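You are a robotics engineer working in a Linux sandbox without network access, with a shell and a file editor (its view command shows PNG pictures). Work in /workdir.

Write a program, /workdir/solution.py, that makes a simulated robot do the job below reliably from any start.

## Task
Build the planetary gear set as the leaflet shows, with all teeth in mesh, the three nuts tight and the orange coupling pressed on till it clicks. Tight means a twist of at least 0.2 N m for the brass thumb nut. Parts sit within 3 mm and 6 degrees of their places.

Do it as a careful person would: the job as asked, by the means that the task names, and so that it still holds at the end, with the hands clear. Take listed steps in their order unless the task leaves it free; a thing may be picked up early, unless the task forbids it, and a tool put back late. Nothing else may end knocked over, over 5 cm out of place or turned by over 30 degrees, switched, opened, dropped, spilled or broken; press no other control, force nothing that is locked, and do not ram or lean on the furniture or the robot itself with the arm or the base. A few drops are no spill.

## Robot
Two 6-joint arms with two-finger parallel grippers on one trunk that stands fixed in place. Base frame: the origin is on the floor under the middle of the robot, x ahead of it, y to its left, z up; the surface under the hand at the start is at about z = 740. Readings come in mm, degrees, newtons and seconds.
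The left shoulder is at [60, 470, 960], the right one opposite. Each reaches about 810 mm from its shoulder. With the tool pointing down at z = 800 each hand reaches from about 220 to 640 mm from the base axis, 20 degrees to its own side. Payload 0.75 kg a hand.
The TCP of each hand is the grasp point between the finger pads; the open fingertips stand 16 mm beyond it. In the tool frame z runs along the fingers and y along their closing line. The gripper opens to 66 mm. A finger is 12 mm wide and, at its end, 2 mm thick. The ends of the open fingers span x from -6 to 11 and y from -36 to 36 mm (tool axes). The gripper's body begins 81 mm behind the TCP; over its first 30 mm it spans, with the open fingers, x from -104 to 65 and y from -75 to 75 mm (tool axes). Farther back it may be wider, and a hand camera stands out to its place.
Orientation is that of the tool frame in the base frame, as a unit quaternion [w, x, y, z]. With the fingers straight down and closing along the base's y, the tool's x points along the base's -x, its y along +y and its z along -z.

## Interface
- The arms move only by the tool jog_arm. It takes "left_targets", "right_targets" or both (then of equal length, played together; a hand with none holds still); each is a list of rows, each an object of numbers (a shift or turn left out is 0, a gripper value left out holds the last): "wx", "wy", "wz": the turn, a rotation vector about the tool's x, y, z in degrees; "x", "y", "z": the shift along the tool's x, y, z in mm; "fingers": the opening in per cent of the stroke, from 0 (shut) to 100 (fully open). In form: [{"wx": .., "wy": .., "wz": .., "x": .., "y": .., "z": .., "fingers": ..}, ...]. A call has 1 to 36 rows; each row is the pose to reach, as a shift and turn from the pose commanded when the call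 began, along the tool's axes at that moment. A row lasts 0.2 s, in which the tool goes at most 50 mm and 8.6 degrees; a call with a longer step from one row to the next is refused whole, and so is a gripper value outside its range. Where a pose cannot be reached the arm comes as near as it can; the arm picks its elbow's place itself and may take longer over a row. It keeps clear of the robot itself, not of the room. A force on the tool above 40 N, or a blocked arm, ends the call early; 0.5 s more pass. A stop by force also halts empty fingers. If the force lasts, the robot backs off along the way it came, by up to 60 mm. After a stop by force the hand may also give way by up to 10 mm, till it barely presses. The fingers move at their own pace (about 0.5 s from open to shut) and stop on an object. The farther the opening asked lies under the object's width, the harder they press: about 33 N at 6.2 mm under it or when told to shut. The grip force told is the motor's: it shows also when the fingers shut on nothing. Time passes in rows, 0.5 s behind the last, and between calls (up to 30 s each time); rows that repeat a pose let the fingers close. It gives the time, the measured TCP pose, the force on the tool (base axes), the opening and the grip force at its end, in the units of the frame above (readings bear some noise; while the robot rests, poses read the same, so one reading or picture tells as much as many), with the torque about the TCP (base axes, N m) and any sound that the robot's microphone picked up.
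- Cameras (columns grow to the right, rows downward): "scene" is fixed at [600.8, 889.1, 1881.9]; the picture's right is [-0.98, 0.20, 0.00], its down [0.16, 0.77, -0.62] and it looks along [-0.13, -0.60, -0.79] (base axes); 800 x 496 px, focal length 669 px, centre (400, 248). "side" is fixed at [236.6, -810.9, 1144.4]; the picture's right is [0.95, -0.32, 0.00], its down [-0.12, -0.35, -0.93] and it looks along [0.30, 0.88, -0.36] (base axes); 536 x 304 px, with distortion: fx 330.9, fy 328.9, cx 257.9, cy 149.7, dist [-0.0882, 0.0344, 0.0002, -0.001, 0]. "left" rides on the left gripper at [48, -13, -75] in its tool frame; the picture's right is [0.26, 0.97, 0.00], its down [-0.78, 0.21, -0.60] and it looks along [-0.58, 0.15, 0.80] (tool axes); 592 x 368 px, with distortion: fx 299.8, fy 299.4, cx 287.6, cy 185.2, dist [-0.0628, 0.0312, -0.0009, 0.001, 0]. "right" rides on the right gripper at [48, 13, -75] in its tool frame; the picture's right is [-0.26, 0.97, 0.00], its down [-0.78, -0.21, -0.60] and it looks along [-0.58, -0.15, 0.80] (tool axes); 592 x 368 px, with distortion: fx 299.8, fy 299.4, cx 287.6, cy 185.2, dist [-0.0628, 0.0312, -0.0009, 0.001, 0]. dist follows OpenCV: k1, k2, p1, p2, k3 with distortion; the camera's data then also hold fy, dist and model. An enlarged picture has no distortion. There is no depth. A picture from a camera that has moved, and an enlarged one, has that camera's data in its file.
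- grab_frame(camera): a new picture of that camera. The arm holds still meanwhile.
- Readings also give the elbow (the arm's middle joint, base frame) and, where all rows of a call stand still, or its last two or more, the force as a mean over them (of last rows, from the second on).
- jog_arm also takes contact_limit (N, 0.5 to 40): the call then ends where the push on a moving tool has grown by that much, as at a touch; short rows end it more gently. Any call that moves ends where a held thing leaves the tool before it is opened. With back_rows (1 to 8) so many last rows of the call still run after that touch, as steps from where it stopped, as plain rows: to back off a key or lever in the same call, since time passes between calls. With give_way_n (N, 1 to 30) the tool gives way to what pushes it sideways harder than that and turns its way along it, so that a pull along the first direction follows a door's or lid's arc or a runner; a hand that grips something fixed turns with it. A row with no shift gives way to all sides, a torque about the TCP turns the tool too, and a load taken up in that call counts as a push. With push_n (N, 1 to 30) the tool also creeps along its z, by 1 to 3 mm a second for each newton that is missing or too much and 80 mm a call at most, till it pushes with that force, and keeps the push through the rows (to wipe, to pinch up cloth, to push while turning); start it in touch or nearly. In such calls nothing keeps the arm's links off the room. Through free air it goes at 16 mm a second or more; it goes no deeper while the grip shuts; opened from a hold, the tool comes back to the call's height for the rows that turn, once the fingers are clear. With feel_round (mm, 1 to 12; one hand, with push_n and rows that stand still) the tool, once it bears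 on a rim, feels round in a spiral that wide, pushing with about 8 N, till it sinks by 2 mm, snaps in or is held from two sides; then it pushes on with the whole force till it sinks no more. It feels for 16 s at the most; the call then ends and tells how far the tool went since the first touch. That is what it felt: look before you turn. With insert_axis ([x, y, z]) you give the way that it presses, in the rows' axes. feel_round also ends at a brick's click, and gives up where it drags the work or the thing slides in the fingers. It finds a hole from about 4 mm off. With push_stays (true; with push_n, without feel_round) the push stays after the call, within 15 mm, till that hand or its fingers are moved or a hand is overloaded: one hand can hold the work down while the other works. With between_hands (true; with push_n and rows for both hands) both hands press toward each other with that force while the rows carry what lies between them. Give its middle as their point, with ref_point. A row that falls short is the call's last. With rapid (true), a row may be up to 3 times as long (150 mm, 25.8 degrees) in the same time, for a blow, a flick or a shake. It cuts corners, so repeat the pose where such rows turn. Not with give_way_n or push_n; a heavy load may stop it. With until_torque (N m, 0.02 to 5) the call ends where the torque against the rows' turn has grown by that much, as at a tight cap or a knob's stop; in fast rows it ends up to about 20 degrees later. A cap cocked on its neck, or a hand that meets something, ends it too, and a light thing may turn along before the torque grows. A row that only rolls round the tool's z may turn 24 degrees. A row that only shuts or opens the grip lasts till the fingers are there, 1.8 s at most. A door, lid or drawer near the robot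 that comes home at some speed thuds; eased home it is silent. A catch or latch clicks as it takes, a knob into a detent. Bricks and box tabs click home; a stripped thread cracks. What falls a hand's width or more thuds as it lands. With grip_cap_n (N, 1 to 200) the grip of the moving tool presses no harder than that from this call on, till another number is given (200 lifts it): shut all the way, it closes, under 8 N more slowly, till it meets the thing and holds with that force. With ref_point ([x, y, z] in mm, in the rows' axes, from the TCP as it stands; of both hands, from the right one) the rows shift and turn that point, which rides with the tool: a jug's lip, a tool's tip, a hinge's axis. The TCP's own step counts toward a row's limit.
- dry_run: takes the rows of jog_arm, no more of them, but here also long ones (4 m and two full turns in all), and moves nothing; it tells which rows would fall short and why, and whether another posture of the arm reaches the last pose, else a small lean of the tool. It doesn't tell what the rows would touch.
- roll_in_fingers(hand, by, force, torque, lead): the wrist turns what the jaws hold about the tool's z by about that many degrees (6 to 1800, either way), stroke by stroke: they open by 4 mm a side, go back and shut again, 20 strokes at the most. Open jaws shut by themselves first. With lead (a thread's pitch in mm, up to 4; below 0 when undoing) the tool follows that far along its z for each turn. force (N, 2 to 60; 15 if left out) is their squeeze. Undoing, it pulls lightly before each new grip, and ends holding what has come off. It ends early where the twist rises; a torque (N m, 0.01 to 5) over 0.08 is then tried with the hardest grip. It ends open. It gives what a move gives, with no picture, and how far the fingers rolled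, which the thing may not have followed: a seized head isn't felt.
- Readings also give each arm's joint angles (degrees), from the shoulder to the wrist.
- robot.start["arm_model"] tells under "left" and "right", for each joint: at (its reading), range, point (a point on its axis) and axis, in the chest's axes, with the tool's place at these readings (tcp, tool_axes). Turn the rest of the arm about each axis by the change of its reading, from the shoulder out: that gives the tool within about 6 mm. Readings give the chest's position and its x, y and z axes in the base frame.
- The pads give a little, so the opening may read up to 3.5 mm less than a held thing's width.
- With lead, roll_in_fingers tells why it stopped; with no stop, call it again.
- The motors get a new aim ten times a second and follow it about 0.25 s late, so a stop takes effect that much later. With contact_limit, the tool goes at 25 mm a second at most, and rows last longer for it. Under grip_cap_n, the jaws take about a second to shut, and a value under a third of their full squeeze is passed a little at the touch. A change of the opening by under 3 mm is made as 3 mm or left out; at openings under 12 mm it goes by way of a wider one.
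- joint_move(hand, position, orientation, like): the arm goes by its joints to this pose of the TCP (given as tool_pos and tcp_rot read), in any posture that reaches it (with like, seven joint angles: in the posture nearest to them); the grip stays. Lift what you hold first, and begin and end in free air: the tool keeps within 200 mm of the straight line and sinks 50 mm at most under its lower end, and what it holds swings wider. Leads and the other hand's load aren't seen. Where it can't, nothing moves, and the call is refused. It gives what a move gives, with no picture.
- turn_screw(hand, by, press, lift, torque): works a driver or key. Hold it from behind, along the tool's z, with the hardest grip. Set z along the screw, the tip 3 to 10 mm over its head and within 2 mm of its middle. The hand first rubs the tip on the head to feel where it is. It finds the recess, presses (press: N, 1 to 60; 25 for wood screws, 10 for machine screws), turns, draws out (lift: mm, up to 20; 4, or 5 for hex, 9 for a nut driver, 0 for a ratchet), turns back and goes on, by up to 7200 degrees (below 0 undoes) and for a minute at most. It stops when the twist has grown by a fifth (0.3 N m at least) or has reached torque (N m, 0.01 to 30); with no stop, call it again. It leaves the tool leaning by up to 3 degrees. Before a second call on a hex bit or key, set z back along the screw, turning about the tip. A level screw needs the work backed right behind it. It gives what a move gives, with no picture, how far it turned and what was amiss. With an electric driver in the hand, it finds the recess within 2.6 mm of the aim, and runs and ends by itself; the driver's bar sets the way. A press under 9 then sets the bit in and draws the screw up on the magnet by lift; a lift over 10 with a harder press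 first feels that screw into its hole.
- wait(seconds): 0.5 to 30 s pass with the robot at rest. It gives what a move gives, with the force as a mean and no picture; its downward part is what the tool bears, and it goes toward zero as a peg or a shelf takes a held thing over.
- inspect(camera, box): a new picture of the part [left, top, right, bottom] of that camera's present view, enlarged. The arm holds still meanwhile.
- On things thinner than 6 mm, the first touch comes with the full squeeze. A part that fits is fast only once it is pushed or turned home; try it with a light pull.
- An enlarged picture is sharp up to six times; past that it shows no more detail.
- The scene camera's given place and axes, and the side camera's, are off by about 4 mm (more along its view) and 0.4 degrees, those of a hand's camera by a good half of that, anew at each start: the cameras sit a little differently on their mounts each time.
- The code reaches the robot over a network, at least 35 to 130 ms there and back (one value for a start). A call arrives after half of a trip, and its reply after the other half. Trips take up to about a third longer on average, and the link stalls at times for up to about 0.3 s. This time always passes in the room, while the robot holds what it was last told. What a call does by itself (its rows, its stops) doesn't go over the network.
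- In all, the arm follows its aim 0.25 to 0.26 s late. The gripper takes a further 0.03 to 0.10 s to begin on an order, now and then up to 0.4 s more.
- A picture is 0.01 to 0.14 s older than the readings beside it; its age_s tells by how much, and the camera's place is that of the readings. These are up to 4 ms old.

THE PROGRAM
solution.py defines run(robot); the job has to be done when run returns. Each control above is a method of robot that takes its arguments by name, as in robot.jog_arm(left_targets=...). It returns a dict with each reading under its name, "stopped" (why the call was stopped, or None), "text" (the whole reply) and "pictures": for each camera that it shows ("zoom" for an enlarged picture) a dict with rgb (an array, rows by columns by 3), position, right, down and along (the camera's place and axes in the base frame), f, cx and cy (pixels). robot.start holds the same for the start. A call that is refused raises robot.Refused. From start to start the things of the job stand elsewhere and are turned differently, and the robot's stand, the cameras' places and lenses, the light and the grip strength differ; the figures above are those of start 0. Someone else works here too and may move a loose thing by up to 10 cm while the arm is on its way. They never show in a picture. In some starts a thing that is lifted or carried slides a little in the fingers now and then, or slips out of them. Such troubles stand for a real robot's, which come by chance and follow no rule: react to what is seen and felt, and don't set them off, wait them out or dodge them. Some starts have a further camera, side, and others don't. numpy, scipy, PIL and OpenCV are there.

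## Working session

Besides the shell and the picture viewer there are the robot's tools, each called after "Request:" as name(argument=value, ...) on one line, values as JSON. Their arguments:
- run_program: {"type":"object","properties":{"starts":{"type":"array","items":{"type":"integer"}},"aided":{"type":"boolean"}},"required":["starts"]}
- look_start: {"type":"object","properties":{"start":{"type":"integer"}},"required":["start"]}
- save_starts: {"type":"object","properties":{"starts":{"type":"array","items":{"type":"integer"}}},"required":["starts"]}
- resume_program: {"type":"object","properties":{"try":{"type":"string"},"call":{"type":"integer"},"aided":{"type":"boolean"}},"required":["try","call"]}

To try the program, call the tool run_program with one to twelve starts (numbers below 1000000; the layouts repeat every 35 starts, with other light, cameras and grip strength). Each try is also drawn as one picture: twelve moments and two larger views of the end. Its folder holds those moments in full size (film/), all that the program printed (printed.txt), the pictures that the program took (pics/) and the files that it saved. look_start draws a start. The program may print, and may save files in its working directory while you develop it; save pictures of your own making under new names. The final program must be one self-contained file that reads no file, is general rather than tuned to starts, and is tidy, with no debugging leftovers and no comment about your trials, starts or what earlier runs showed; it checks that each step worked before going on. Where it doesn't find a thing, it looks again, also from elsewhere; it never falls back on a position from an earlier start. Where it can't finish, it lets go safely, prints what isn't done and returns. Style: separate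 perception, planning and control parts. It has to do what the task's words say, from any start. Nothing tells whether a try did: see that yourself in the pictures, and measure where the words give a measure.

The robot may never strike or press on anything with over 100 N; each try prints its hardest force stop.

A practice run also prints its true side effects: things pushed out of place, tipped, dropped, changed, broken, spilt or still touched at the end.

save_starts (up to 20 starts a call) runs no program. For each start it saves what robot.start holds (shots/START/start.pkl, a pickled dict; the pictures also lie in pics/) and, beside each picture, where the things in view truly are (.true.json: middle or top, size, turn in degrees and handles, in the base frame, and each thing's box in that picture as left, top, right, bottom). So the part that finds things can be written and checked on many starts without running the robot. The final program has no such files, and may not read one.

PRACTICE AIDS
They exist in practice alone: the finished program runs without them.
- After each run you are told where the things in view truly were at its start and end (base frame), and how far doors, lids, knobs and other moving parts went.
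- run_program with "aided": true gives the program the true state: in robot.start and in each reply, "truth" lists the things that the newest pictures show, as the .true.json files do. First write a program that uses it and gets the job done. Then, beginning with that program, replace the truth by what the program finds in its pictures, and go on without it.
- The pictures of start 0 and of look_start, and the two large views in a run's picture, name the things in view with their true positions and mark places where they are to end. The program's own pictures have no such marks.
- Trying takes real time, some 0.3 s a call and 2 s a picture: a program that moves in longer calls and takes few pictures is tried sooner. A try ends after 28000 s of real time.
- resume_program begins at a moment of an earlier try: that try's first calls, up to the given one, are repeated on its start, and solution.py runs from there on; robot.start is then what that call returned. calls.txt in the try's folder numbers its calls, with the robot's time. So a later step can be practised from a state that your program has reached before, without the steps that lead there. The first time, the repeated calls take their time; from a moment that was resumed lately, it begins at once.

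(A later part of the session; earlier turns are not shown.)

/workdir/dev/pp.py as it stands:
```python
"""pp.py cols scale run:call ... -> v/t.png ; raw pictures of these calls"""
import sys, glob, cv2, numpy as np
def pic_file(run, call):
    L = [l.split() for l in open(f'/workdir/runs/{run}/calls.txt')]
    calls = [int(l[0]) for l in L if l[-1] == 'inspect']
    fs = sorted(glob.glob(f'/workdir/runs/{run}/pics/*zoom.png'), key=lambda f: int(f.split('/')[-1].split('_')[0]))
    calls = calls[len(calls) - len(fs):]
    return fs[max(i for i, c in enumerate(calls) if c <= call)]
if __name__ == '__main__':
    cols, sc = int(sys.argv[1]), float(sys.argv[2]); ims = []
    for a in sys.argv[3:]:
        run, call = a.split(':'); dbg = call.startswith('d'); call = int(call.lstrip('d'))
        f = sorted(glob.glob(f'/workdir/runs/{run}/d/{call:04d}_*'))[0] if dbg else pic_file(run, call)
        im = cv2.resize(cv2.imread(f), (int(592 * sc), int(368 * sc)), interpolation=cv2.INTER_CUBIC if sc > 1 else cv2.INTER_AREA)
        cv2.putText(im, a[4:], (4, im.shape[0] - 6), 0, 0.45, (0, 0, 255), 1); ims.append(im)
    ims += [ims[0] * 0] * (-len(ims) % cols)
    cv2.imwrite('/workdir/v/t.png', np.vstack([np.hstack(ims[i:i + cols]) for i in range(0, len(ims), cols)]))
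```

```bash
cd /workdir; cat src/e_fit.py
```

```text
# ======================================================================== perception

Fit = collections.namedtuple('Fit', 'pose score count information')
Patch = collections.namedtuple('Patch', 'area spot radius mask whole')
WOOD = np.float32([0.15, -0.26])                    # a hue: the logarithms of red and of blue over green


def looseness(spread, frame=np.eye(4), pivot=None):
    """Covariance of a twist in frame, for these spreads of shift and turn in the pivot's frame."""
    change = np.eye(6) if pivot is None else twists_from(frame, pivot)
    return change @ np.diag(np.square(spread)) @ change.T


class Picture:
    """An undistorted picture from a hand's camera, and the fitting of shapes to its edges."""

    def __init__(self, data, model, opening):
        self.rgb, self.model, self.gripper = data['rgb'], model, Gripper(opening)
        self.f, self.centre = float(data['f']), np.array([data['cx'] - 0.5, data['cy'] - 0.5])
        self.size = np.array(self.rgb.shape[1::-1])
        axes = Rotation.from_matrix(np.array([data['right'], data['down'], data['along']], float).T).as_matrix()
        self.joints = solve_joints(model.side, pose(axes, data['position']) @ inverse(MOUNTS[model.side]))
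        self.camera = model.tool(self.joints) @ model.mount
        self.tone = cv2.GaussianBlur(np.log(self.rgb.astype(np.float32) + 20), (0, 0), 0.9)
        self._directions = {}

    @property
    def tool(self):
        return self.camera @ inverse(self.model.mount)

    def pixels(self, points, camera=None):
        points = apply(inverse(self.camera if camera is None else camera), points)
        return points[..., :2] / np.maximum(points[..., 2:], 1.0) * self.f + self.centre

    def on_level(self, pixel, z):
        """The point at height z that a pixel shows."""
        ray = self.camera[:3, :3] @ np.r_[(np.asarray(pixel) - self.centre) / self.f, 1.0]
        return self.camera[:3, 3] + ray * (z - self.camera[2, 3]) / min(ray[2], -0.05)

    def scale(self, point):
        """Pixels to the millimetre at a point."""
        return self.f / max(apply(inverse(self.camera), point)[2], 20.0)

    def hull_of(self, points):
        return cv2.convexHull(np.clip(self.pixels(points), -3e4, 3e4).astype(np.int32))

    def inside(self, pixels):
        return ((pixels > 2) & (pixels < self.size - 3)).all(-1)

    def fingers(self):
        """Where the fingers cover the picture."""
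        mask = np.zeros(self.rgb.shape[:2], np.uint8)
        for side in (1, -1):
            corners = (Gripper.FINGER.corners + [0, self.gripper.opening / 2, 0]) * [1, side, 1]
            cv2.fillConvexPoly(mask, self.hull_of(apply(self.tool, corners)), 1)
        return cv2.dilate(mask, np.ones((int(self.f / 40), int(self.f / 40)), np.uint8)) > 0

    def directions(self, shrink):
        """Doubled edge direction at each pixel of the shrunk picture; its length tells how clear the edge is."""
        if shrink not in self._directions:
            tone = cv2.resize(self.tone, None, fx=1 / shrink, fy=1 / shrink, interpolation=cv2.INTER_AREA)
            self._directions[shrink] = edge_directions(tone)
        return self._directions[shrink]

    def hue(self):
        """The hue of each pixel, counted from the table's."""
        hue = self.tone[..., [0, 2]] - self.tone[..., 1:2]
        wood = (np.abs(hue - WOOD).max(2) < 0.13) & (self.tone[..., 1] > 4.3)
        return hue - (np.median(hue[wood], axis=0) if wood.mean() > 0.05 else WOOD)

    def odd(self):
        """Where the picture shows something other than bare table: another hue, or a sharp edge."""
        slope = np.mean(cv2.Sobel(self.tone, -1, 1, 0, scale=0.125) ** 2 + cv2.Sobel(self.tone, -1, 0, 1, scale=0.125) ** 2, axis=2)
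        return (np.linalg.norm(self.hue, axis=2) > 0.17) | (slope > 0.055 ** 2)

    def view_depth(self):
        """How many pixels each pixel lies from the fingers and from the picture's border."""
        return cv2.distanceTransform(np.pad(~self.fingers[2:-2, 2:-2], 2).astype(np.uint8), cv2.DIST_L2, 3)

    def sample(self, image, points, camera=None):
        pixels = np.clip(np.round(self.pixels(points, camera)), 0, self.size - 1).astype(int)
        return image[pixels[..., 1], pixels[..., 0]]

    def covered(self, things, margin):
        """Where these things, and margin round them, cover the picture."""
        mask = np.zeros(self.rgb.shape[:2], np.uint8)
        for thing in things:
            if (thing.position - self.camera[:3, 3]) @ self.camera[:3, 2] > 50:
                for hull in thing.kind.shape.hulls:
                    outline = self.hull_of(apply(thing.pose, hull))
                    cv2.fillConvexPoly(mask, outline, 1)
                    cv2.polylines(mask, [outline], True, 1, int(2 * margin * self.scale(thing.position)) + 1)
        return mask > 0

    def in_sight(self, points, hiders):
        eye = self.camera[:3, 3]
        seen = (np.abs(self.pixels(points) - self.size / 2) < self.size).all(1) & ((points - eye) @ self.camera[:3, 2] > 10)
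        for shape, placed in [(self.gripper, self.tool), *hiders]:
            back = inverse(placed)
            seen[seen] = ~shape.hides(apply(back, points[seen]), apply(back, eye))
        return seen

    def outline(self, shape, placed, hiders=()):
        """A shape's edge points (in its frame), their pixels and normals, and which of them are in sight."""
        points, tangents = shape.edges_from(apply(inverse(placed), self.camera[:3, 3]))
        spots = apply(placed, points)
        pixels = self.pixels(spots)
        along = self.pixels(spots + 0.1 * tangents @ placed[:3, :3].T) - pixels
        normals = along[:, ::-1] * [1, -1] / np.maximum(np.linalg.norm(along, axis=1), 1e-9)[:, None]
        return points, pixels, normals, self.in_sight(spots, [(shape, placed), *hiders])

    def edge_offsets(self, pixels, normals, reach):
        """Offset along each normal to the likeliest edge within reach, and how clear that edge is."""
        span = int(math.ceil(reach)) + 2
        steps = np.arange(-span, span + 0.1, 0.5, dtype=np.float32)
        profile = 0
        for side in (-1.5, 0, 1.5):
            start = pixels + side * normals[:, ::-1] * [1, -1]
            grid = (start[:, None] + steps[None, :, None] * normals[:, None]).astype(np.float32)
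            profile = profile + cv2.remap(self.tone, grid, None, cv2.INTER_LINEAR, borderMode=cv2.BORDER_REPLICATE)
        slope = np.linalg.norm(profile[:, 2:] - profile[:, :-2], axis=2) / 3
        before, here, after, steps = slope[:, :-2], slope[:, 1:-1], slope[:, 2:], steps[2:-2]
        clear = here ** 2 / (here ** 2 + 0.03 ** 2)
        merit = np.where((here >= before) & (here > after), clear * here ** 0.25 * np.exp(-(steps / reach) ** 2), 0)
        best, rows = merit.argmax(1), np.arange(len(pixels))
        before, here, after = before[rows, best], here[rows, best], after[rows, best]
        fine = 0.25 * (before - after) / np.minimum(before - 2 * here + after, -1e-9)
        return steps[best] + np.clip(fine, -0.25, 0.25), clear[rows, best] * (merit[rows, best] > 0)

    def slide(self, shape, guesses, reach, hiders=(), keep=3, grain=1.0):
        """Slides each guessed pose over its level, by up to reach; gives the poses that match the edges best."""
        scale = self.scale(guesses[0][:3, 3])
        shrink = int(np.clip(round(0.75 * grain * scale), 1, 8))
        field, span, found = self.directions(shrink), int(reach * scale / shrink) + 1, []
        for guess in guesses:
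            points, pixels, normals, seen = self.outline(shape, guess, hiders)
            if seen.sum() < 8:
                continue
            cells, normals = np.round((pixels[seen] + 0.5) / shrink - 0.5).astype(int), normals[seen]
            low, high = cells.min(0), cells.max(0) + 1
            template = np.zeros((high[1] - low[1], high[0] - low[0], 2), np.float32)
            doubled = np.stack([normals[:, 0] ** 2 - normals[:, 1] ** 2, 2 * normals[:, 0] * normals[:, 1]], 1)
            np.add.at(template, (cells[:, 1] - low[1], cells[:, 0] - low[0]), doubled)
            window = cv2.warpAffine(field, np.float32([[1, 0, span - low[0]], [0, 1, span - low[1]]]),
                                    tuple(int(v) for v in high - low + 2 * span), flags=cv2.INTER_NEAREST)
            scores = cv2.matchTemplate(window, template, cv2.TM_CCORR) / seen.sum()
            middle = apply(guess, points[seen].mean(0))
            for _ in range(keep):
                _, score, _, peak = cv2.minMaxLoc(scores)
                cv2.circle(scores, peak, 3, -1.0, -1)
                target = self.on_level(self.pixels(middle) + (np.array(peak) - span) * shrink, middle[2])
                found.append((score, shifted(guess, target - middle)))
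        return [match[1] for match in sorted(found, key=lambda match: -match[0])[:keep]]

    def refine(self, shape, placed, loose, hiders=(), prior=None, reaches=(1.2, 0.8, 0.5, 0.3, 0.3)):
        """Draws a shape onto the picture's edges. It may leave its prior pose as the covariance loose allows."""
        prior, stiffness = placed if prior is None else prior, np.linalg.inv(loose)
        scale = self.scale(apply(placed, shape.points.mean(0)))
        for reach in np.clip(np.array(reaches) * scale, 2.0, 14.0):
            points, pixels, normals, seen = self.outline(shape, placed, hiders)
            seen &= self.inside(pixels)
            if seen.sum() < 8:
                return Fit(placed, 0.0, 0, np.zeros((6, 6)))
            offsets, clear = self.edge_offsets(pixels[seen], normals[seen], reach)
            slope = self.pixel_slope(placed, points[seen], normals[seen])
            drift, step = pose_twist(inverse(prior) @ placed), np.zeros(6)
            for width in (reach, 0.6 * reach, 0.35 * reach):
                weights = clear / (1 + ((offsets - slope @ step) / width) ** 2) ** 2
                information = slope.T @ (slope * weights[:, None])
                step = np.linalg.solve(information + stiffness, slope.T @ (weights * offsets) - stiffness @ drift)
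            placed = placed @ twist_pose(step)
        score = np.mean(clear * np.exp(-((offsets - slope @ step) / max(1.0, 0.15 * scale)) ** 2))
        return Fit(placed, float(score), int(seen.sum()), information)

    def pixel_slope(self, placed, points, normals):
        """How a twist of the shape, in its own frame, moves each edge point along its normal."""
        relative = inverse(self.camera) @ placed
        spots = apply(relative, points)
        depth = spots[:, 2:]
        pull = np.hstack([normals, -(normals * spots[:, :2]).sum(1, keepdims=True) / depth]) * self.f / depth
        pull = pull @ relative[:3, :3]
        return np.hstack([pull, np.radians(np.cross(points, pull))])

    def match_steel(self, kind, rest, spot, reach, turns, others):
        """Finds a long steel part that lies near a spot. Its outline mirrors the table, so it is told by its grey body."""
        grey = (self.hue[..., 1] > 0.08) & (depth_in(self.hue[..., 0] > -0.4) > 1.5 * self.scale(spot)) & ~self.covered(others, 1.5)
        grey = cv2.GaussianBlur(np.where(self.view_depth > 0, grey, 0.5).astype(np.float32), (0, 0), 0.8 * self.scale(spot))
        profile = [(radius, z) for _, _, _, radius, low, high in kind.shape.solids for z in np.arange(low + 1, high, 4)]
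        body = [(side * radius, z) for radius, z in profile for side in (-0.5, 0, 0.5)]
        beside = [(side * (1.2 * radius + 3), z) for radius, z in profile[::2] for side in (-1, 1)]
        across, along = np.array(body + beside + [(side, z) for side in (-2, 0, 2) for z in (-5, kind.height + 4)]).T
        weights = np.where(np.arange(len(along)) < len(body), 1 / len(body), -1 / (len(along) - len(body)))

        def best_of(angle, middle, span, step):
            placed = kind.resting(about_z(angle) @ rest, middle)
            points = apply(placed, np.outer(along, UP)) + np.outer(across, unit(np.cross(UP, placed[:3, 2])))
            shifts = np.array([(x, y, 0) for x, y in itertools.product(np.arange(-span, span + 0.1, step), repeat=2)])
            scores = self.sample(grey, points + shifts[:, None]) @ weights
            return scores.max(), angle, middle + shifts[scores.argmax()]

        _, angle, spot = max((best_of(angle, spot, reach, 2.5) for angle in turns), key=lambda match: match[0])
        score, angle, spot = max((best_of(angle + extra, spot, 3, 0.5) for extra in range(-8, 9, 2)), key=lambda match: match[0])
        return Fit(kind.resting(about_z(angle) @ rest, spot), 2.5 * float(score) - 1.6, len(kind.shape.points), np.zeros((6, 6)))

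    def turn_to_teeth(self, kind, fit, hiders):
        """Turns a gear's fit till its x axis runs along a tooth: there the tone of its hub goes on outward."""
        if not kind.teeth:
            return fit
        (radii, height), steps = RIDGES, np.arange(24)
        angles = np.arange(24 * kind.teeth) * kind.pitch / 24
        points = apply(fit.pose, [[polar(radius, angle, height) for angle in angles] for radius in radii])
        pixels = self.pixels(points)
        seen = self.in_sight(points.reshape(-1, 3), [(kind.shape, fit.pose), *hiders]).reshape(len(radii), -1)
        seen = (seen & self.inside(pixels)).all(0).reshape(-1, 24)
        tones = cv2.remap(self.tone, pixels.astype(np.float32), None, cv2.INTER_LINEAR)
        alike = np.exp(-np.square((tones[1:] - tones[0]) / 0.05).mean(2)).mean(0).reshape(-1, 24)
        alike = (alike * seen).sum(0) / np.maximum(seen.sum(0), 3)
        alike = np.exp(-np.square(wrap(steps[:, None] - steps, 24) / 1.7)) @ alike / 3
        aside = wrap(steps - alike.argmax(), 24)
        if alike.max() - alike[np.abs(aside) > 4].max() < 0.08:
            return fit
        weights = np.maximum(alike - (alike.max() + np.median(alike)) / 2, 0) * (np.abs(aside) <= 4)
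        phase = wrap(alike.argmax() + weights @ aside / weights.sum(), 24) * kind.pitch / 24
        return fit._replace(pose=fit.pose @ pose(about_z(phase)))


def merit_of(fit):
    return fit.score * fit.count / (fit.count + 10)


def edge_directions(tone):
    gx, gy = cv2.Sobel(tone, -1, 1, 0, scale=0.125), cv2.Sobel(tone, -1, 0, 1, scale=0.125)
    xx, yy, xy = (gx * gx).sum(2), (gy * gy).sum(2), (gx * gy).sum(2)
    return np.dstack([xx - yy, 2 * xy]) / (xx + yy + 0.03 ** 2)[..., None]
```

```bash
cd /workdir; python dev/pp.py 3 0.7 050_start99:49 050_start99:118 050_start99:924 050_start99:988 050_start99:975 050_start99:996; sed -n '44,50p;116,120p' runs/050_start99/calls.txt
```

```text
44 63.8 s inspect
45 63.9 s inspect
46 64.9 s inspect
47 65.3 s inspect
48 65.7 s inspect
49 66.2 s inspect
50 69.5 s jog_arm
116 154.6 s jog_arm
117 154.7 s inspect
118 154.8 s inspect
119 155.4 s inspect
120 155.9 s inspect
```

View /workdir/v/t.png

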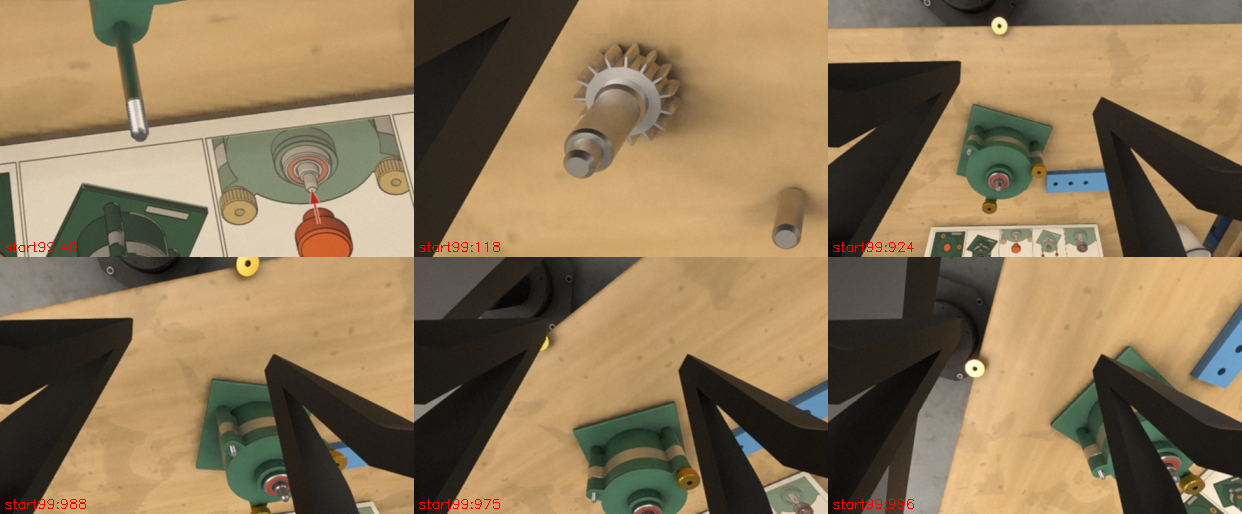

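```bash
cd /workdir; grep -E "identify \((1[0-9][0-9]|2[0-9][0-9]) .* thumb nut \[|MOUNT.*nut|CARRY.*nut|SEARCH" runs/046_start64/log.txt | sed -E 's/  +/ /g' | cut -c1-130; ls runs | grep -E "start29$"; for r in runs/04[6-9]* runs/050*; do grep -hE "identify \((1[0-9][0-9]|2[0-5][0-9]) -?[0-9]+\) a[0-9]+ r[0-9]+ [a-z]" $r/log.txt 2>/dev/null | sed -E 's/  +/ /g; s/\|.*//' | sed "s|^|${r#runs/} |" ; done | cut -c1-100 | head -20
```

```text
 103 154.8 SEARCH thumb nut
 210 317.9 identify (237 178) a152 r14 thumb nut [-0.16, -0.42] | thumb nut 0.74 n80 planet gear 0.33 n87 planet pin 0.21 n82 0.3s
 210 317.9 CARRY left thumb nut (393 267) cost 0.3 head -61 lean 0 -> (420 330)
 406 591.1 SEARCH bronze bush
 747 1114.7 MOUNT left thumb nut (421 330) cost 0.3 head -21 lean 0 -> (522 142)
 810 1222.7 MOUNT left thumb nut (324 318) cost 0.7 head -30 lean 0 -> (409 119)
 890 1373.8 CARRY left thumb nut (228 172) cost 6.7 head -166 lean 6 -> (290 -30)
 905 1403.3 MOUNT left thumb nut (289 -31) cost 0.3 head -65 lean 0 -> (445 227)
046_start64  210 317.9 identify (237 178) a152 r14 thumb nut [-0.16, -0.42] 
046_start66  727 1171.3 identify (246 -218) a199 r19 small bearing [0.49, 0.06] 
047_start70  81 126.1 identify (254 -30) a828 r23 thumb nut [0.06, -0.66] 
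049_start86  35 47.1 identify (257 188) a181 r12 planet pin [-0.18, 0.24] 
050_start121  34 42.3 identify (256 187) a125 r10 planet pin [-0.16, 0.22] 
050_start91  35 52.5 identify (246 203) a1301 r30 planet gear [-0.08, 0.15] 
050_start91  47 65.1 identify (247 290) a968 r28 planet gear [-0.07, 0.16] 
050_start91  48 65.1 identify (254 47) a923 r25 thumb nut [0.08, -0.63] 
050_start91  516 766.3 identify (218 137) a1560 r35 large bearing [-0.12, 0.23] 
050_start91 1282 1913.8 identify (209 -184) a759 r22 thumb nut [0.07, -0.65] 
```

```bash
cd /workdir; W=150 dev/lg 050_start88 534 580 | head -50; python dev/pp.py 3 0.7 050_start88:d558 050_start88:d561 050_start88:565 050_start88:566 050_start88:569 050_start88:573; grep -E "^(56[0-3]) " runs/050_start88/texts.txt | cut -c1-420
```

```text
 534 784.6 pulled [-153. -46.8 0.] (468 -203)
 534 784.6 CARRY right ring gear (468 -203) cost 21.7 head 18 lean 30 -> (380 10)
 535 803.2 ~off r [8.3 3.5 4.7] [-0.1, 0.51, -1.89, -0.19, 1.08, 0.33] sag [0.0, -0.6, 0.9, -0.1, -0.6, 0.2] True
 536 803.2 loose 0.72 [4.3 2.1 -0.3 0.1 0. -0.7]
 539 807.5 gripped w 12.6 F 33.0 err [0. 0.6 -1.3]
 540 809.3 ~off r [-3.2 -3.5 -10.] [0.02, 1.04, 0.1, 0.26, 0.34, 0.76] sag [0.0, 0.4, 0.5, 0.3, 0.0, 0.4] True
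 541 809.3 held 0.74 n55 [-1.3 0.6 -0.6 0.8 -0.4 -1.]
 543 816.0 held 0.71 n56 [-0.2 0.2 -0. 0.1 0. -0.2]
 544 817.6 sink 6.0 [1.8 -0.4 5.5 0. 0.1 0.5] F [-4.6 -6.4 0.2]
 545 819.2 sink -3.0 [1.1 -1.2 0. -0.3 0. 0.2] F [0.9 0.3 4.3]
 551 842.2 asm 0.73 n275 [0.2 -0.2 -0.] carrier 0.71 -178.2
 552 842.2 seated 0.86 n80 [-0.1 -0. 0.4 -0.2 0.1 -0.1]
 553 842.2 seated 0.85 n80 [0.1 -0.2 0.1 -0.2 -0. -1.]
 554 842.2 seated 0.87 n81 [-0.2 -0. 0. 0.6 0.1 0.4]
 554 842.2 MESH True [1.1, 0.5, -0.0] carrier 0.71 -178.2
 554 842.2 MOUNT left ring gear (381 11) cost 8.6 head -3 lean 24 -> (458 195)
 556 848.7 loose 0.87 [-1. 0. 0.4 0. 0. -0.8]
 560 853.6 gripped w 12.2 F 32.4 err [0.3 0.9 -0.3]
 561 855.4 ~off l [-2.6 5.4 -10.5] [0.05, 0.98, 0.3, -0.14, 0.3, 0.69] sag [-0.0, 0.8, 0.2, -0.0, -0.1, 0.1] True
 562 855.4 held 0.68 n42 [0.3 1.7 0.6 -0.3 0.9 -1.8]
 563 860.1 !! STOP stopped in row 17 (left hand): the held thing left the tool; the commanded pose is now the measured one
 563 860.1 ~off l [-82.4 -92. 25.8] [-23.37, -0.76, -6.5, 31.56, 11.58, -85.86] sag [-0.0, 0.8, 0.2, -0.0, -0.1, 0.1] False
 563 860.1 !! MISHAP the ring gear slipped out of the fingers
 563 860.1 SEARCH ring gear
 567 864.1 identify (292 12) a21343 r181 None | ring gear 0.13 n71 0.3s
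 568 864.1 identify (394 77) a3570 r72 None | thumb nut 0.45 n80 bronze bush 0.43 n100 planet gear 0.36 n87 2.6s
 569 864.1 identify (379 133) a401 r18 None | thumb nut 0.25 n76 planet pin 0.19 n82 orange coupling 0.17 n88 1.6s
 570 864.1 identify (346 83) a99 r16 None | planet pin 0.27 n81 thumb nut 0.23 n80 sun gear shaft 0.21 n139 0.8s
 570 864.1 scanned left (379 120) missing 1
 573 871.1 identify (319 238) a9353 r165 None | ring gear 0.08 n142 0.4s
 574 871.1 identify (355 10) a4471 r177 None | ring gear 0.24 n166 0.5s
 575 871.1 identify (401 56) a3327 r115 None | ring gear 0.31 n162 0.2s
 575 871.1 scanned left (364 96) missing 1
 578 877.1 identify (376 133) a426 r21 None | thumb nut 0.50 n76 planet pin 0.27 n81 bronze bush 0.24 n90 0.9s
 578 877.1 scanned left (411 113) missing 1
560 "t: 853.6\nleft_tool_pos: [380.2, 57.6, 763.0]\nleft_tcp_rot: [0.207, -0.009, 0.978, -0.006]\nleft_wrist_force: [1.5, -3.4, 0.7]\nleft_mean force: [3.36, -4.2, -1.4]\nleft_torque: [-0.17, -0.05, 0.11]\nleft_gripper_width: 12.2\nleft_grip_force: 32.4\nleft_joint angles: [59.8, 42.6, 0.0, 87.9, -31.8, 41.0, 83.5]\nleft_elbow: [184.0, 257.0, 1140.1]\nright_tool_pos: [327.9, -429.3, 986.2]\nright_tcp_rot: [0.005, -0.
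561 "t: 855.4\nleft_tool_pos: [377.6, 63.1, 787.6]\nleft_tcp_rot: [0.2, -0.003, 0.98, 0.007]\nleft_wrist_force: [2.0, -3.4, -14.8]\nleft_torque: [0.15, -0.1, -0.13]\nleft_gripper_width: 12.2\nleft_grip_force: 32.8\nleft_joint angles: [59.7, 39.5, 0.0, 88.0, -29.3, 45.1, 79.6]\nleft_elbow: [179.0, 266.0, 1153.9]\nright_tool_pos: [328.0, -429.3, 986.3]\nright_tcp_rot: [0.005, -0.09, 0.996, -0.028]\nright_wrist_force: [
563 "t: 860.1\nleft_tool_pos: [421.9, 116.0, 915.4]\nleft_tcp_rot: [0.116, 0.19, 0.975, 0.004]\nleft_wrist_force: [-4.3, 5.3, -1.5]\nleft_torque: [-0.12, -0.17, -0.03]\nleft_gripper_width: 0.0\nleft_grip_force: 25.6\nleft_joint angles: [47.6, 25.9, 0.0, 82.4, -9.4, 61.5, 29.2]\nleft_elbow: [184.0, 333.8, 1204.0]\nright_tool_pos: [328.1, -429.3, 986.6]\nright_tcp_rot: [0.006, -0.09, 0.996, -0.027]\nright_wrist_force: Traceback (most recent call last):
  File "/workdir/dev/pp.py", line 13, in <module>
    f = sorted(glob.glob(f'/workdir/runs/{run}/d/{call:04d}_*'))[0] if dbg else pic_file(run, call)
        ~~~~~~~~~~~~~~~~~~~~~~~~~~~~~~~~~~~~~~~~~~~~~~~~~~~~~~~~^^^
IndexError: list index out of range
```

View /workdir/v/t.png

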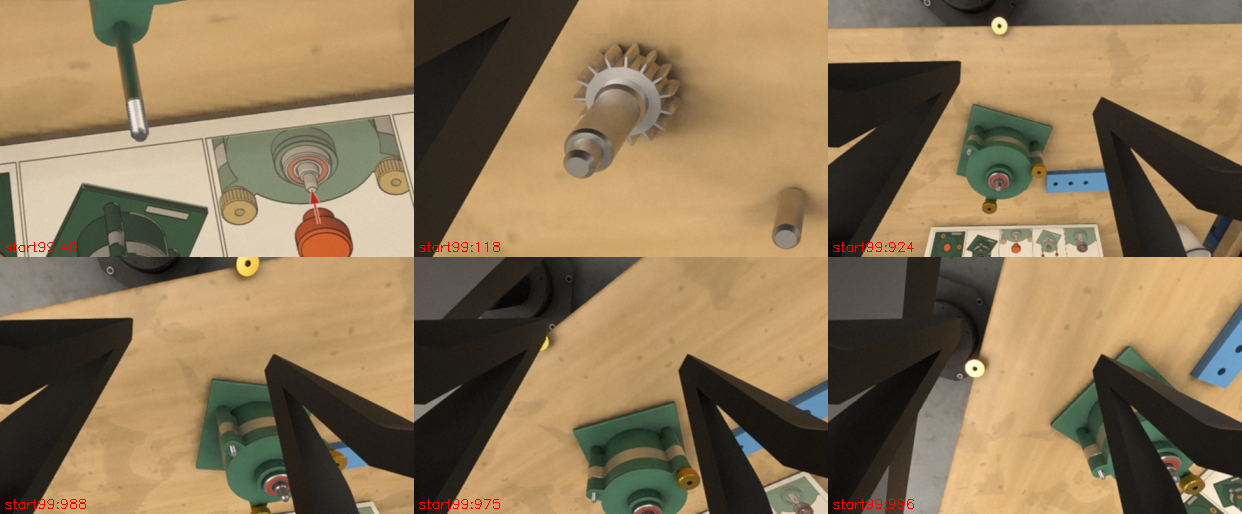

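```bash
cd /workdir; python dev/pp.py 3 0.7 050_start88:566 050_start88:567 050_start88:568 050_start88:572 050_start88:574 050_start88:577
```

```text
(no output)
```

View /workdir/v/t.png

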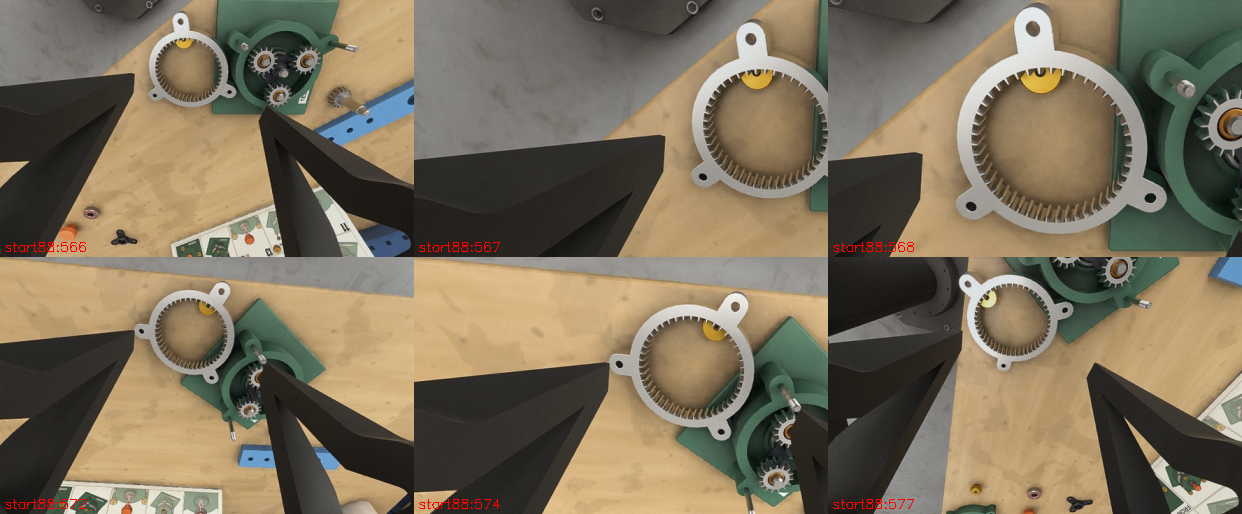

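```bash
cd /workdir; W=100 dev/lg 050_start89 575 800 'loose|~off|asm [0-9.]+ n[0-9]+ \[.*\] carrier [0-9.]+ [-0-9.]+$|align|gripped' | cut -d' ' -f2,4- | head -120
```

```text
582 held 0.81 n104 [-0.2 0.3 0.7 0.1 0.1 0.1]
584 held 0.76 n105 [0. 0. 0.1 -0. -0.1 -0.2]
590 sink 11.8 [0.3 -0.2 15.4 0. -0. 0.3] F [1.5 -0.9 7.6]
591 held 0.79 n105 [-0. 0.1 0. 0.1 0. -0.]
592 ! work 1.5 4 [-0.8 2.9 12.7 0.7 0.3 -0.1] F [0.9 -0.8 9.]
593 sink 11.8 [-0.5 1.6 12.7 0.5 0.1 -0.] F [0.7 -0.8 11.7]
594 sink 8.0 [-0.2 1. 12.5 0.2 -0. -0.] F [-4.2 4.3 12.4]
595 held 0.75 n108 [1. -2.8 0.5 -4.6 -1.5 2.7]
596 ! work 1.5 4 [-1.6 3.9 11.4 0.9 0.3 0.1] F [0.2 0.6 9.3]
597 sink 8.0 [-1.2 2.8 11.5 0.5 0.2 0.] F [-3.8 2.8 12.7]
598 held 0.83 n105 [2. -4.8 0.8 -8. -3. 2.7]
599 ! work 3.0 6 [-1.5 5. 9.9 1.2 0.6 -0.4] F [-6.6 7.8 7.7]
600 sink 8.0 [-0.9 2.4 10.7 0.4 0.1 0.] F [9. -8.7 -0.6]
601 sink -1.3 [-0.5 1.8 10.3 0.3 -0.1 0.3] F [-6.8 6.8 17.7]
602 held 0.79 n107 [1.4 -4. 1.6 -7.8 -2.7 2.5]
603 ! work 1.5 4 [-0.8 3.1 11.9 0.8 0.2 -0.2] F [-6.5 7.2 6.9]
604 sink -1.3 [-0.1 2.3 11.1 0.3 0.4 -0.1] F [-3.5 2.8 20.3]
605 held 0.72 n110 [1.2 -4. 1.3 -7.2 -2. -0.1]
606 ! work 3.0 6 [-0.8 3.7 11.3 1.2 0.5 -0.5] F [9.1 -7.9 13.4]
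607 sink -1.3 [0.2 0. 12.1 -0.3 0.1 0.] F [9.8 -11.6 6.2]
608 sink -4.8 [0.3 0.1 11.7 -0.3 0.1 0.] F [0.2 0.6 21.9]
609 held 0.73 n100 [0.9 -3.2 1.1 -6. -1.8 1.2]
609 !! MISHAP the sun gear shaft caught on its way in
612 held 0.75 n99 [-0.1 0. -0.2 -0. 0.1 -0.]
613 sink 6.0 [0.4 -0.4 6.4 -0.1 -0.1 0.] F [-0.6 -0.2 2.8]
614 sink -3.0 [0.4 -0.5 -0. 0. 0.2 -0.1] F [-9.2 6.4 7.4]
617 MOUNT left sun gear shaft (351 300) cost 0.1 head -15 lean 0 -> (408 127)
624 held 0.77 n107 [-0.2 0.2 0.6 0.2 0.2 0.4]
626 held 0.75 n107 [-0.1 -0. 0. -0. 0. -0.1]
628 sink 11.8 [0.2 -0.2 14.9 -0.1 0. 0.1] F [0.3 0.1 7.]
629 held 0.76 n107 [0. 0. 0.1 -0. -0.1 -0.2]
630 ! work 1.5 4 [-1.3 4.3 11.7 0.8 0.4 -0.3] F [-6.1 6.1 7.4]
631 sink 11.7 [-1.2 2.6 12.1 0.5 0.4 -0.2] F [-8.5 7.8 6.7]
632 sink 8.0 [-0.5 1.5 12.1 0.2 0.1 -0.2] F [-1.6 3.3 13.5]
633 held 0.77 n106 [1.4 -3. 0.6 -5.1 -2.7 -6.6]
634 ! work 1.5 4 [-2.9 4.1 10.8 0.7 0.6 -0.7] F [-4.9 5. 7.9]
635 sink 8.0 [-2.1 2.4 11.1 0.4 0.4 -0.4] F [-11. 10.8 9.8]
636 held 0.84 n106 [2.5 -3.5 1.3 -6.1 -4.9 -6.2]
637 ! work 3.0 6 [-3.7 4.1 9.7 1.2 1. -1.] F [3.6 -2.4 15.2]
638 sink 8.0 [-1.6 1.1 11.7 0.2 0.5 -0.4] F [8.6 -8.5 0.5]
639 sink 4.5 [-0.9 0.8 11.1 -0. 0.3 -0.3] F [1.5 -2.3 16.4]
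640 held 0.83 n108 [1.3 -1.3 1.5 -3.4 -3.3 -2.8]
640 !! MISHAP the sun gear shaft caught on its way in
643 held 0.76 n108 [-0. 0. -0. 0.1 0. 0.1]
644 sink 6.0 [-0.2 -0.8 6.2 -0. -0.1 0.2] F [2. -1.4 1.6]
645 sink -3.0 [0.2 -0.6 -0.4 -0.1 -0. 0.2] F [4.2 -2.1 11.6]
648 CHECK housing
650 MOUNT left sun gear shaft (341 270) cost 0.2 head -66 lean 0 -> (408 127)
657 held 0.78 n108 [-0. 0.5 -0.1 0.2 0. -0.1]
659 held 0.77 n108 [0. 0. -0.1 0.1 0. -0.1]
665 sink 11.8 [0.9 -0.7 14.5 -0.2 -0.1 0.2] F [1.6 -2.1 10.8]
666 sink 8.0 [1. -1.2 14. -0.6 -0.1 0.2] F [0.9 -1.5 15.2]
667 held 0.77 n108 [-0.2 0.1 0.2 -0. 0.3 -0.2]
668 ! work 1.5 4 [0.3 4.4 11.3 0.8 0.1 0.] F [-9. 9. 8.4]
669 sink 8.0 [0.4 1.5 12. 0.4 -0. 0.] F [-11. 12. 8.2]
670 held 0.80 n109 [-0.5 -3.8 0.6 -6.3 0.8 -1.]
671 ! work 3.0 6 [0.6 5.9 8.5 1.4 -0.2 -0.4] F [0.3 0.4 10.4]
672 sink 8.0 [-0.1 2.5 9.5 0.3 0.1 0.1] F [7.1 -7.8 -0.6]
673 sink -2.5 [0.3 0.4 8.1 -0.5 0.1 0.2] F [-4.9 5.5 18.6]
674 held 0.77 n109 [-0.4 -3.1 3. -7.7 0.9 1.3]
675 ! work 1.5 4 [0.8 4.7 9.7 1.2 0.2 -0.2] F [-6.5 8. 6.6]
676 sink -2.5 [0.3 1.4 8.1 0.3 0.2 0.1] F [-3. 3.2 17.7]
677 held 0.73 n114 [-0.5 -3.8 3.3 -8.7 1.3 0.7]
678 ! work 3.0 6 [0.7 3.6 8.3 1.2 -0.1 -0.3] F [0.5 0.6 10.9]
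679 sink -2.5 [0.5 2.2 7.6 0.3 0.1 0.] F [3.3 -2.3 19.7]
680 held 0.44 n109 [-0.4 -3.6 2.3 -9.8 0.6 0.3]
680 !! MISHAP the sun gear shaft caught on its way in
683 held 0.76 n109 [0. -0.1 1.2 -1.2 0.6 -0.4]
684 sink 6.0 [-0.6 -1.3 5.8 -0.4 0.2 -0.2] F [-5.9 3. 3.]
685 sink -3.0 [-0.8 -2.8 -0.2 -0.6 0.3 -0.3] F [-4.7 2.4 8.6]
688 CHECK housing
690 MOUNT left sun gear shaft (352 299) cost 0.2 head -0 lean 0 -> (408 127)
697 held 0.75 n102 [-0. 0.2 0.2 0.1 -0.1 0.4]
699 held 0.77 n102 [0. 0. -0.1 0.1 0. -0.2]
705 sink 11.8 [0.3 0.5 15.1 -0.1 -0. -0.2] F [-0.9 0.8 6.5]
706 held 0.79 n102 [-0. -0. -0. -0. 0. 0.]
707 sink 8.0 [0.9 -0.6 14.6 -0.5 0.1 -0.] F [-1.4 2.4 12.4]
708 held 0.77 n102 [0. 0. -0. 0. 0. 0.1]
709 ! work 1.5 4 [-0.4 4.5 11.4 1. 0.4 -0.4] F [-5.1 4.4 7.6]
710 sink 8.0 [0.5 3. 11.2 0.5 0.1 -0.3] F [-3. 2.7 15.4]
711 held 0.79 n107 [0.4 -4.3 0.6 -7.1 -0.9 -2.8]
712 ! work 3.0 6 [-1.8 6.5 8.9 1.4 0.6 -0.3] F [-5.9 7.8 9.8]
713 sink 8.0 [-1.3 4.3 9.2 0.9 0.5 -0.2] F [-9.1 10.1 8.1]
714 sink -2.8 [0.2 1.8 7.4 0.1 -0. -0.4] F [-4.9 6. 17.8]
715 held 0.81 n109 [0.9 -3.4 3.9 -8.9 -2.7 -2.3]
716 ! work 1.5 4 [-1.2 3.3 11.5 0.7 0.4 -0.3] F [-4.9 4.3 7.3]
717 sink -2.8 [-0.5 1.2 8.9 0.1 0.2 -0.2] F [0.4 1.2 19.]
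718 held 0.76 n112 [1.2 -3.2 2.7 -7.6 -2.9 -0.3]
719 ! work 3.0 6 [-1.3 4.2 10.3 1.1 0.6 -0.5] F [7.9 -8. 12.3]
720 sink -2.8 [-1.2 3.9 10.1 0.9 0.6 -0.3] F [-12.8 14.3 17.5]
721 held 0.77 n101 [2.1 -5.4 1.7 -11.1 -4. 2.7]
721 !! MISHAP the sun gear shaft caught on its way in
724 held 0.77 n101 [0. 0.1 -0.2 0.1 0. 0.]
725 sink 6.0 [0.4 -1.6 5.2 -0.3 -0.1 -0.1] F [-6.3 3.4 2.7]
726 sink -3.0 [0.4 -0.8 0.1 -0.1 0.1 -0.1] F [-8. 4.9 10.4]
729 CHECK housing
731 MOUNT left sun gear shaft (351 300) cost 0.4 head 15 lean 0 -> (408 127)
738 held 0.73 n104 [-0. -0.1 0.7 0. 0.3 0.4]
740 held 0.79 n104 [-0. 0. 0. -0. 0. -0.2]
746 sink 11.8 [0.7 -0.1 15.4 -0.1 -0.2 -0.] F [0.9 0. 7.5]
747 held 0.82 n104 [-0. -0. 0. -0. 0. -0.2]
748 ! work 1.5 4 [-3.2 2.9 12. 0.3 0.7 -0.2] F [-1.9 2.1 6.6]
749 sink 11.8 [-2.2 2.2 12.1 0.2 0.6 -0.2] F [-9.5 9.8 3.1]
750 sink 8.0 [-1.3 1.9 12.1 0.2 0.3 -0.2] F [-3.8 4.7 10.8]
751 held 0.81 n106 [3.7 -2.4 0.4 -3.8 -5.9 -0.8]
752 ! work 1.5 4 [-3.9 3.1 10.4 0.4 1.1 -0.4] F [-1.4 1.7 8.2]
753 sink 8.0 [-3.5 3. 10.4 0.4 1. -0.2] F [-7.7 9.2 9.7]
754 sink -1.6 [0.3 1.3 8.8 0.2 -0.2 -0.1] F [-3.3 3.3 17.1]
755 held 0.80 n107 [2.5 -1.8 3. -4.1 -6.3 -1.1]
756 ! work 1.5 4 [-3.4 2.1 11.1 0.4 0.8 -0.1] F [0.6 -0.8 8.5]
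757 sink -1.6 [-1.4 1.2 10.4 0.1 0.3 -0.2] F [-6.6 7. 18.8]
758 held 0.73 n108 [4. -2.1 1.4 -3.9 -7.5 -1.]
759 ! work 3.0 6 [-4.7 2.9 9.9 0.4 1.4 -0.6] F [-10.2 10.5 7.7]
760 sink -1.6 [-3.2 2.3 9.4 0.1 1. -0.1] F [-9.8 9.5 18.9]
761 held 0.76 n101 [5.3 -2.5 2.2 -5.1 -10.4 -0.1]
761 !! MISHAP the sun gear shaft caught on its way in
764 held 0.79 n102 [-0.2 0.1 0. 0.2 0.3 1.]
765 sink 6.0 [-0. -0.4 6.2 -0.4 -0.1 0.2] F [-1.4 0.1 1.3]
766 sink -3.0 [1. -0.5 0.1 -0.1 -0.2 0.3] F [-9.2 4.4 8.1]
769 CHECK housing
```

```bash
cd /workdir; W=125 dev/lg 050_start89 500 589 'loose|~off|gripped' | cut -d' ' -f2,4- | head -70; W=125 dev/lg 050_start89 771 798 'loose|~off|gripped' | cut -d' ' -f2,4-; ls runs/050_start89/d | awk -F_ '$1>=585 && $1<=612' | tr '\n' ' '
```

```text
500 align [3. -1.9 53.8 0.1 -0.5 0.] asm 0.81 n98 [0. -0.2 -0.] carrier 0.76 61.3
502 align [1.8 -0.6 52.7 0.2 -0.3 -0.2] asm 0.81 n98 [-0.1 -0.1 -0.1] carrier 0.72 61.4
504 align [0.9 -1.1 51.6 -0.2 -0. -0.] asm 0.82 n99 [-0.1 -0. 0.] carrier 0.72 61.5
506 align [1.2 0.1 51.1 0.1 -0.1 0.] asm 0.80 n99 [0.2 -0. -0.1] carrier 0.71 61.3
507 sink 40.0 [1.3 2.8 46.8 0.7 -0. -0.6] F [-1.1 -1.6 6.2]
508 sink 36.5 [1.3 5.5 46.7 1.5 0.1 -0.8] F [-2.4 0.3 11.1]
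509 held 0.82 n60 [0.1 -0.6 0.6 -1.6 0.1 0.4]
510 ! work 1.5 4 [-0.1 -1.4 40.5 -0.5 -0.2 0.] F [1.4 0.1 -6.1]
511 sink 40.0 [0.1 -0.1 39.1 -0. 0.1 -0.1] F [-0.3 0.7 -2.8]
512 held 0.88 n66 [0.1 0.4 -1.6 0.5 -1.6 -0.]
514 align [0.1 0.9 33.8 0.6 0.1 -0.5] asm 0.80 n74 [0.4 -0.2 -0.2] carrier 0.70 62.0
516 align [0.1 0.9 33.8 0.5 0. -0.4] asm 0.79 n74 [0.3 -0.4 -0.1] carrier 0.72 62.1
517 sink 10.5 [-2.3 5. 21.6 1.5 -0.3 0.7] F [-9.8 13.5 19.6]
518 held 0.34 n79 [0.1 1. -3.5 -4.2 -8.4 -1.5]
519 ! work 1.5 4 [-1.9 2.5 13.5 0.3 -0.6 1.] F [7. -3.8 -5.3]
520 sink 10.5 [-1.9 3.1 7.7 0.5 -0.3 0.6] F [3.5 -3.2 -0.9]
521 held 0.41 n47 [0.6 -4.9 8.5 3.6 11.8 5.9]
522 ! work 3.0 6 [-0.3 -3.6 8.3 -1.5 0.5 0.1] F [7. -9.8 -12.2]
523 sink 8.3 [-0.2 -2.5 5.3 -0.4 0.2 -0.] F [2.6 -3.8 -5.1]
524 held 0.40 n48 [-0.4 2.2 -2.2 8.3 2.9 1.6]
525 sink 0.5 [-0.3 -1.6 -3.7 -0.4 0.5 -0.1] F [-9.9 10.8 1.3]
526 held 0.39 n45 [-1.6 0.6 4. 7. 7.6 0.7]
527 ! work 1.5 4 [0.6 -3.9 -2.8 -1. 1. -0.5] F [2.9 -5.7 -2.4]
528 sink -2.8 [0.6 -3.5 -3.4 -0.6 0.9 -0.4] F [0.5 -1.4 -1.9]
529 held 0.43 n47 [-0.7 0.7 -0.2 1.9 0. 0.9]
534 asm 0.54 n100 [-0.7 0.8 -0.4] carrier 0.71 61.8
535 seated 0.92 n115 [0.4 -0.2 5.9 1.5 -2.2 -0.5]
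537 asm 0.44 n137 [-0.4 -0.1 -0.8] carrier 0.73 61.7
538 seated 0.88 n143 [0.4 -0.3 5.7 1.9 -2. -0.7]
540 asm 0.57 n134 [0.3 0.6 -0.9] carrier 0.71 62.2
541 seated 0.90 n130 [1.1 -1.7 6.9 1.7 -2.1 -0.7]
541 !! MISHAP the ring gear does not sit in its place
541 CHECK housing
543 MOUNT left ring gear (408 127) cost 2.3 head -37 lean 12 -> (408 127)
545 seated 0.89 n113 [0.2 0. 5.5 1.7 -2.2 -0.3]
549 held 0.86 n64 [0.5 -0.6 0. -0.2 0. 0.4]
550 sink 21.5 [-0.9 -2.2 14.9 -0.2 0.3 -1.2] F [0.4 0.6 -19.9]
551 held 0.48 n68 [-0.3 -0.4 -3.6 -1.9 1.3 0.7]
552 align [-0.1 -3.7 11.9 -2.3 1.7 -1.5] asm 0.45 n69 [0.2 0.6 0.4] carrier 0.71 61.0
554 align [0.2 -3.6 11.6 -1.2 0.8 -1.4] asm 0.44 n73 [0.5 0.6 0.1] carrier 0.69 61.2
556 align [0.3 -3.7 11.6 -1.2 0.5 -1.] asm 0.42 n72 [0.5 0.5 0.] carrier 0.68 61.3
558 align [-0. -3.3 11.7 -1.1 0.5 -0.7] asm 0.40 n73 [-0.1 0.6 0.2] carrier 0.70 61.3
560 align [-0. -3.3 12. -1.1 0.5 -0.4] asm 0.42 n76 [-0.1 0.4 0.2] carrier 0.69 61.4
561 sink -0.0 [-0.3 -2.6 7.7 0.1 0.2 -0.1] F [-2.8 2.7 1.1]
562 sink -3.5 [-0.3 -2.2 7.6 0.2 0.1 -0.3] F [-13.5 15.6 2.5]
563 held 0.62 n83 [1.3 1.3 -5.9 -0.7 -3.7 -0.6]
564 ! work 1.5 4 [-0.4 -2.2 7.1 0. -0.1 0.3] F [1.2 -0.1 -5.9]
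565 sink -0.0 [-0.1 -2.1 6.9 0.1 -0.3 0.4] F [-9.9 13.8 -5.2]
566 sink -3.5 [-0.1 -2.1 6.7 0.1 -0.4 0.5] F [-9.5 12.7 -2.6]
567 held 0.83 n92 [0.5 0.5 -2.7 -0.4 -2.3 -1.3]
568 ! work 3.0 6 [-0.3 -2.7 4.2 -0.2 -0.2 -0.4] F [-0.2 1.2 -6.3]
569 !! STOP stopped in row 3 (left hand): the held thing left the tool; the commanded pose is now the measured one
569 !! MISHAP the ring gear slipped out of the fingers
573 asm 0.55 n62 [-0.7 0. -0.6] carrier 0.69 61.4
574 seated 0.92 n85 [-0.6 -1.2 0.7 0.2 -0. -1.1]
574 MOUNT left sun gear shaft (292 259) cost 0.0 head -42 lean 0 -> (408 127)
582 held 0.81 n104 [-0.2 0.3 0.7 0.1 0.1 0.1]
584 held 0.76 n105 [0. 0. 0.1 -0. -0.1 -0.2]
585 align [-0.6 0.8 23.7 0.2 -0. 1.] asm 0.71 n137 [-0.7 0.2 0.1] carrier 0.78 61.2
587 align [-1.6 0.5 20.4 0.2 0.3 0.] asm 0.68 n136 [-0.7 0.3 0.1] carrier 0.78 61.3
589 align [-0.6 -0.8 20.3 -0.1 0.1 -0.1] asm 0.68 n133 [-0.7 0.4 -0.] carrier 0.79 61.3
771 MOUNT left sun gear shaft (351 300) cost 0.7 head -30 lean 0 -> (408 127)
778 held 0.76 n105 [-0.6 0.5 -0.1 0.4 0.3 -1.2]
780 held 0.76 n106 [-0.1 -0. 0.1 -0. -0. -0.1]
781 align [-0. -0.3 23.4 0.1 0.1 -1.9] asm 0.60 n135 [-0.4 -0.4 0.2] carrier 0.60 63.7
783 align [0. -1.2 22.3 -0.2 0.1 -0.7] asm 0.59 n135 [-0.7 -0.3 -0.] carrier 0.60 63.8
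785 align [-0.4 -0.8 22. -0.2 0.1 -1.8] asm 0.60 n134 [-0.7 -0.5 -0.] carrier 0.55 64.2
787 align [-0.9 0.8 17.7 0.2 0.3 -1.] asm 0.59 n135 [-0.5 -0.5 0.2] carrier 0.52 64.3
789 align [0.5 -0.2 19.1 0. -0. -1.5] asm 0.60 n134 [-0.2 -0.5 0.3] carrier 0.53 64.8
790 sink 11.8 [-0.2 -0.3 12.2 -0.1 0.2 0.1] F [0.9 -0.6 2.4]
791 sink 8.0 [-0.6 0.4 8.8 -0.1 0.1 0.1] F [0.8 -1.2 3.5]
792 sink -3.0 [0.1 -0.1 -0.1 -0.2 0. 0.2] F [0. -0.6 9.1]
797 asm 0.66 n216 [-0.4 -0.3 0.] carrier 0.60 64.1
798 seated 0.77 n131 [0.6 -0.1 0.1 0. 0. 7.3]
798 CARRY right carrier top (531 -421) cost 4.3 head 21 lean 0 -> (320 -20)
0585_align.jpg 0587_align.jpg 0589_align.jpg 0591_held.jpg 0595_held.jpg 0598_held.jpg 0602_held.jpg 0605_held.jpg 0609_held.jpg 0612_held.jpg 
```

```bash
cd /workdir; python dev/pp.py 2 1.1 050_start89:574 050_start89:591 050_start89:595 050_start89:770 050_start89:789 050_start89:798
```

```text
(no output)
```

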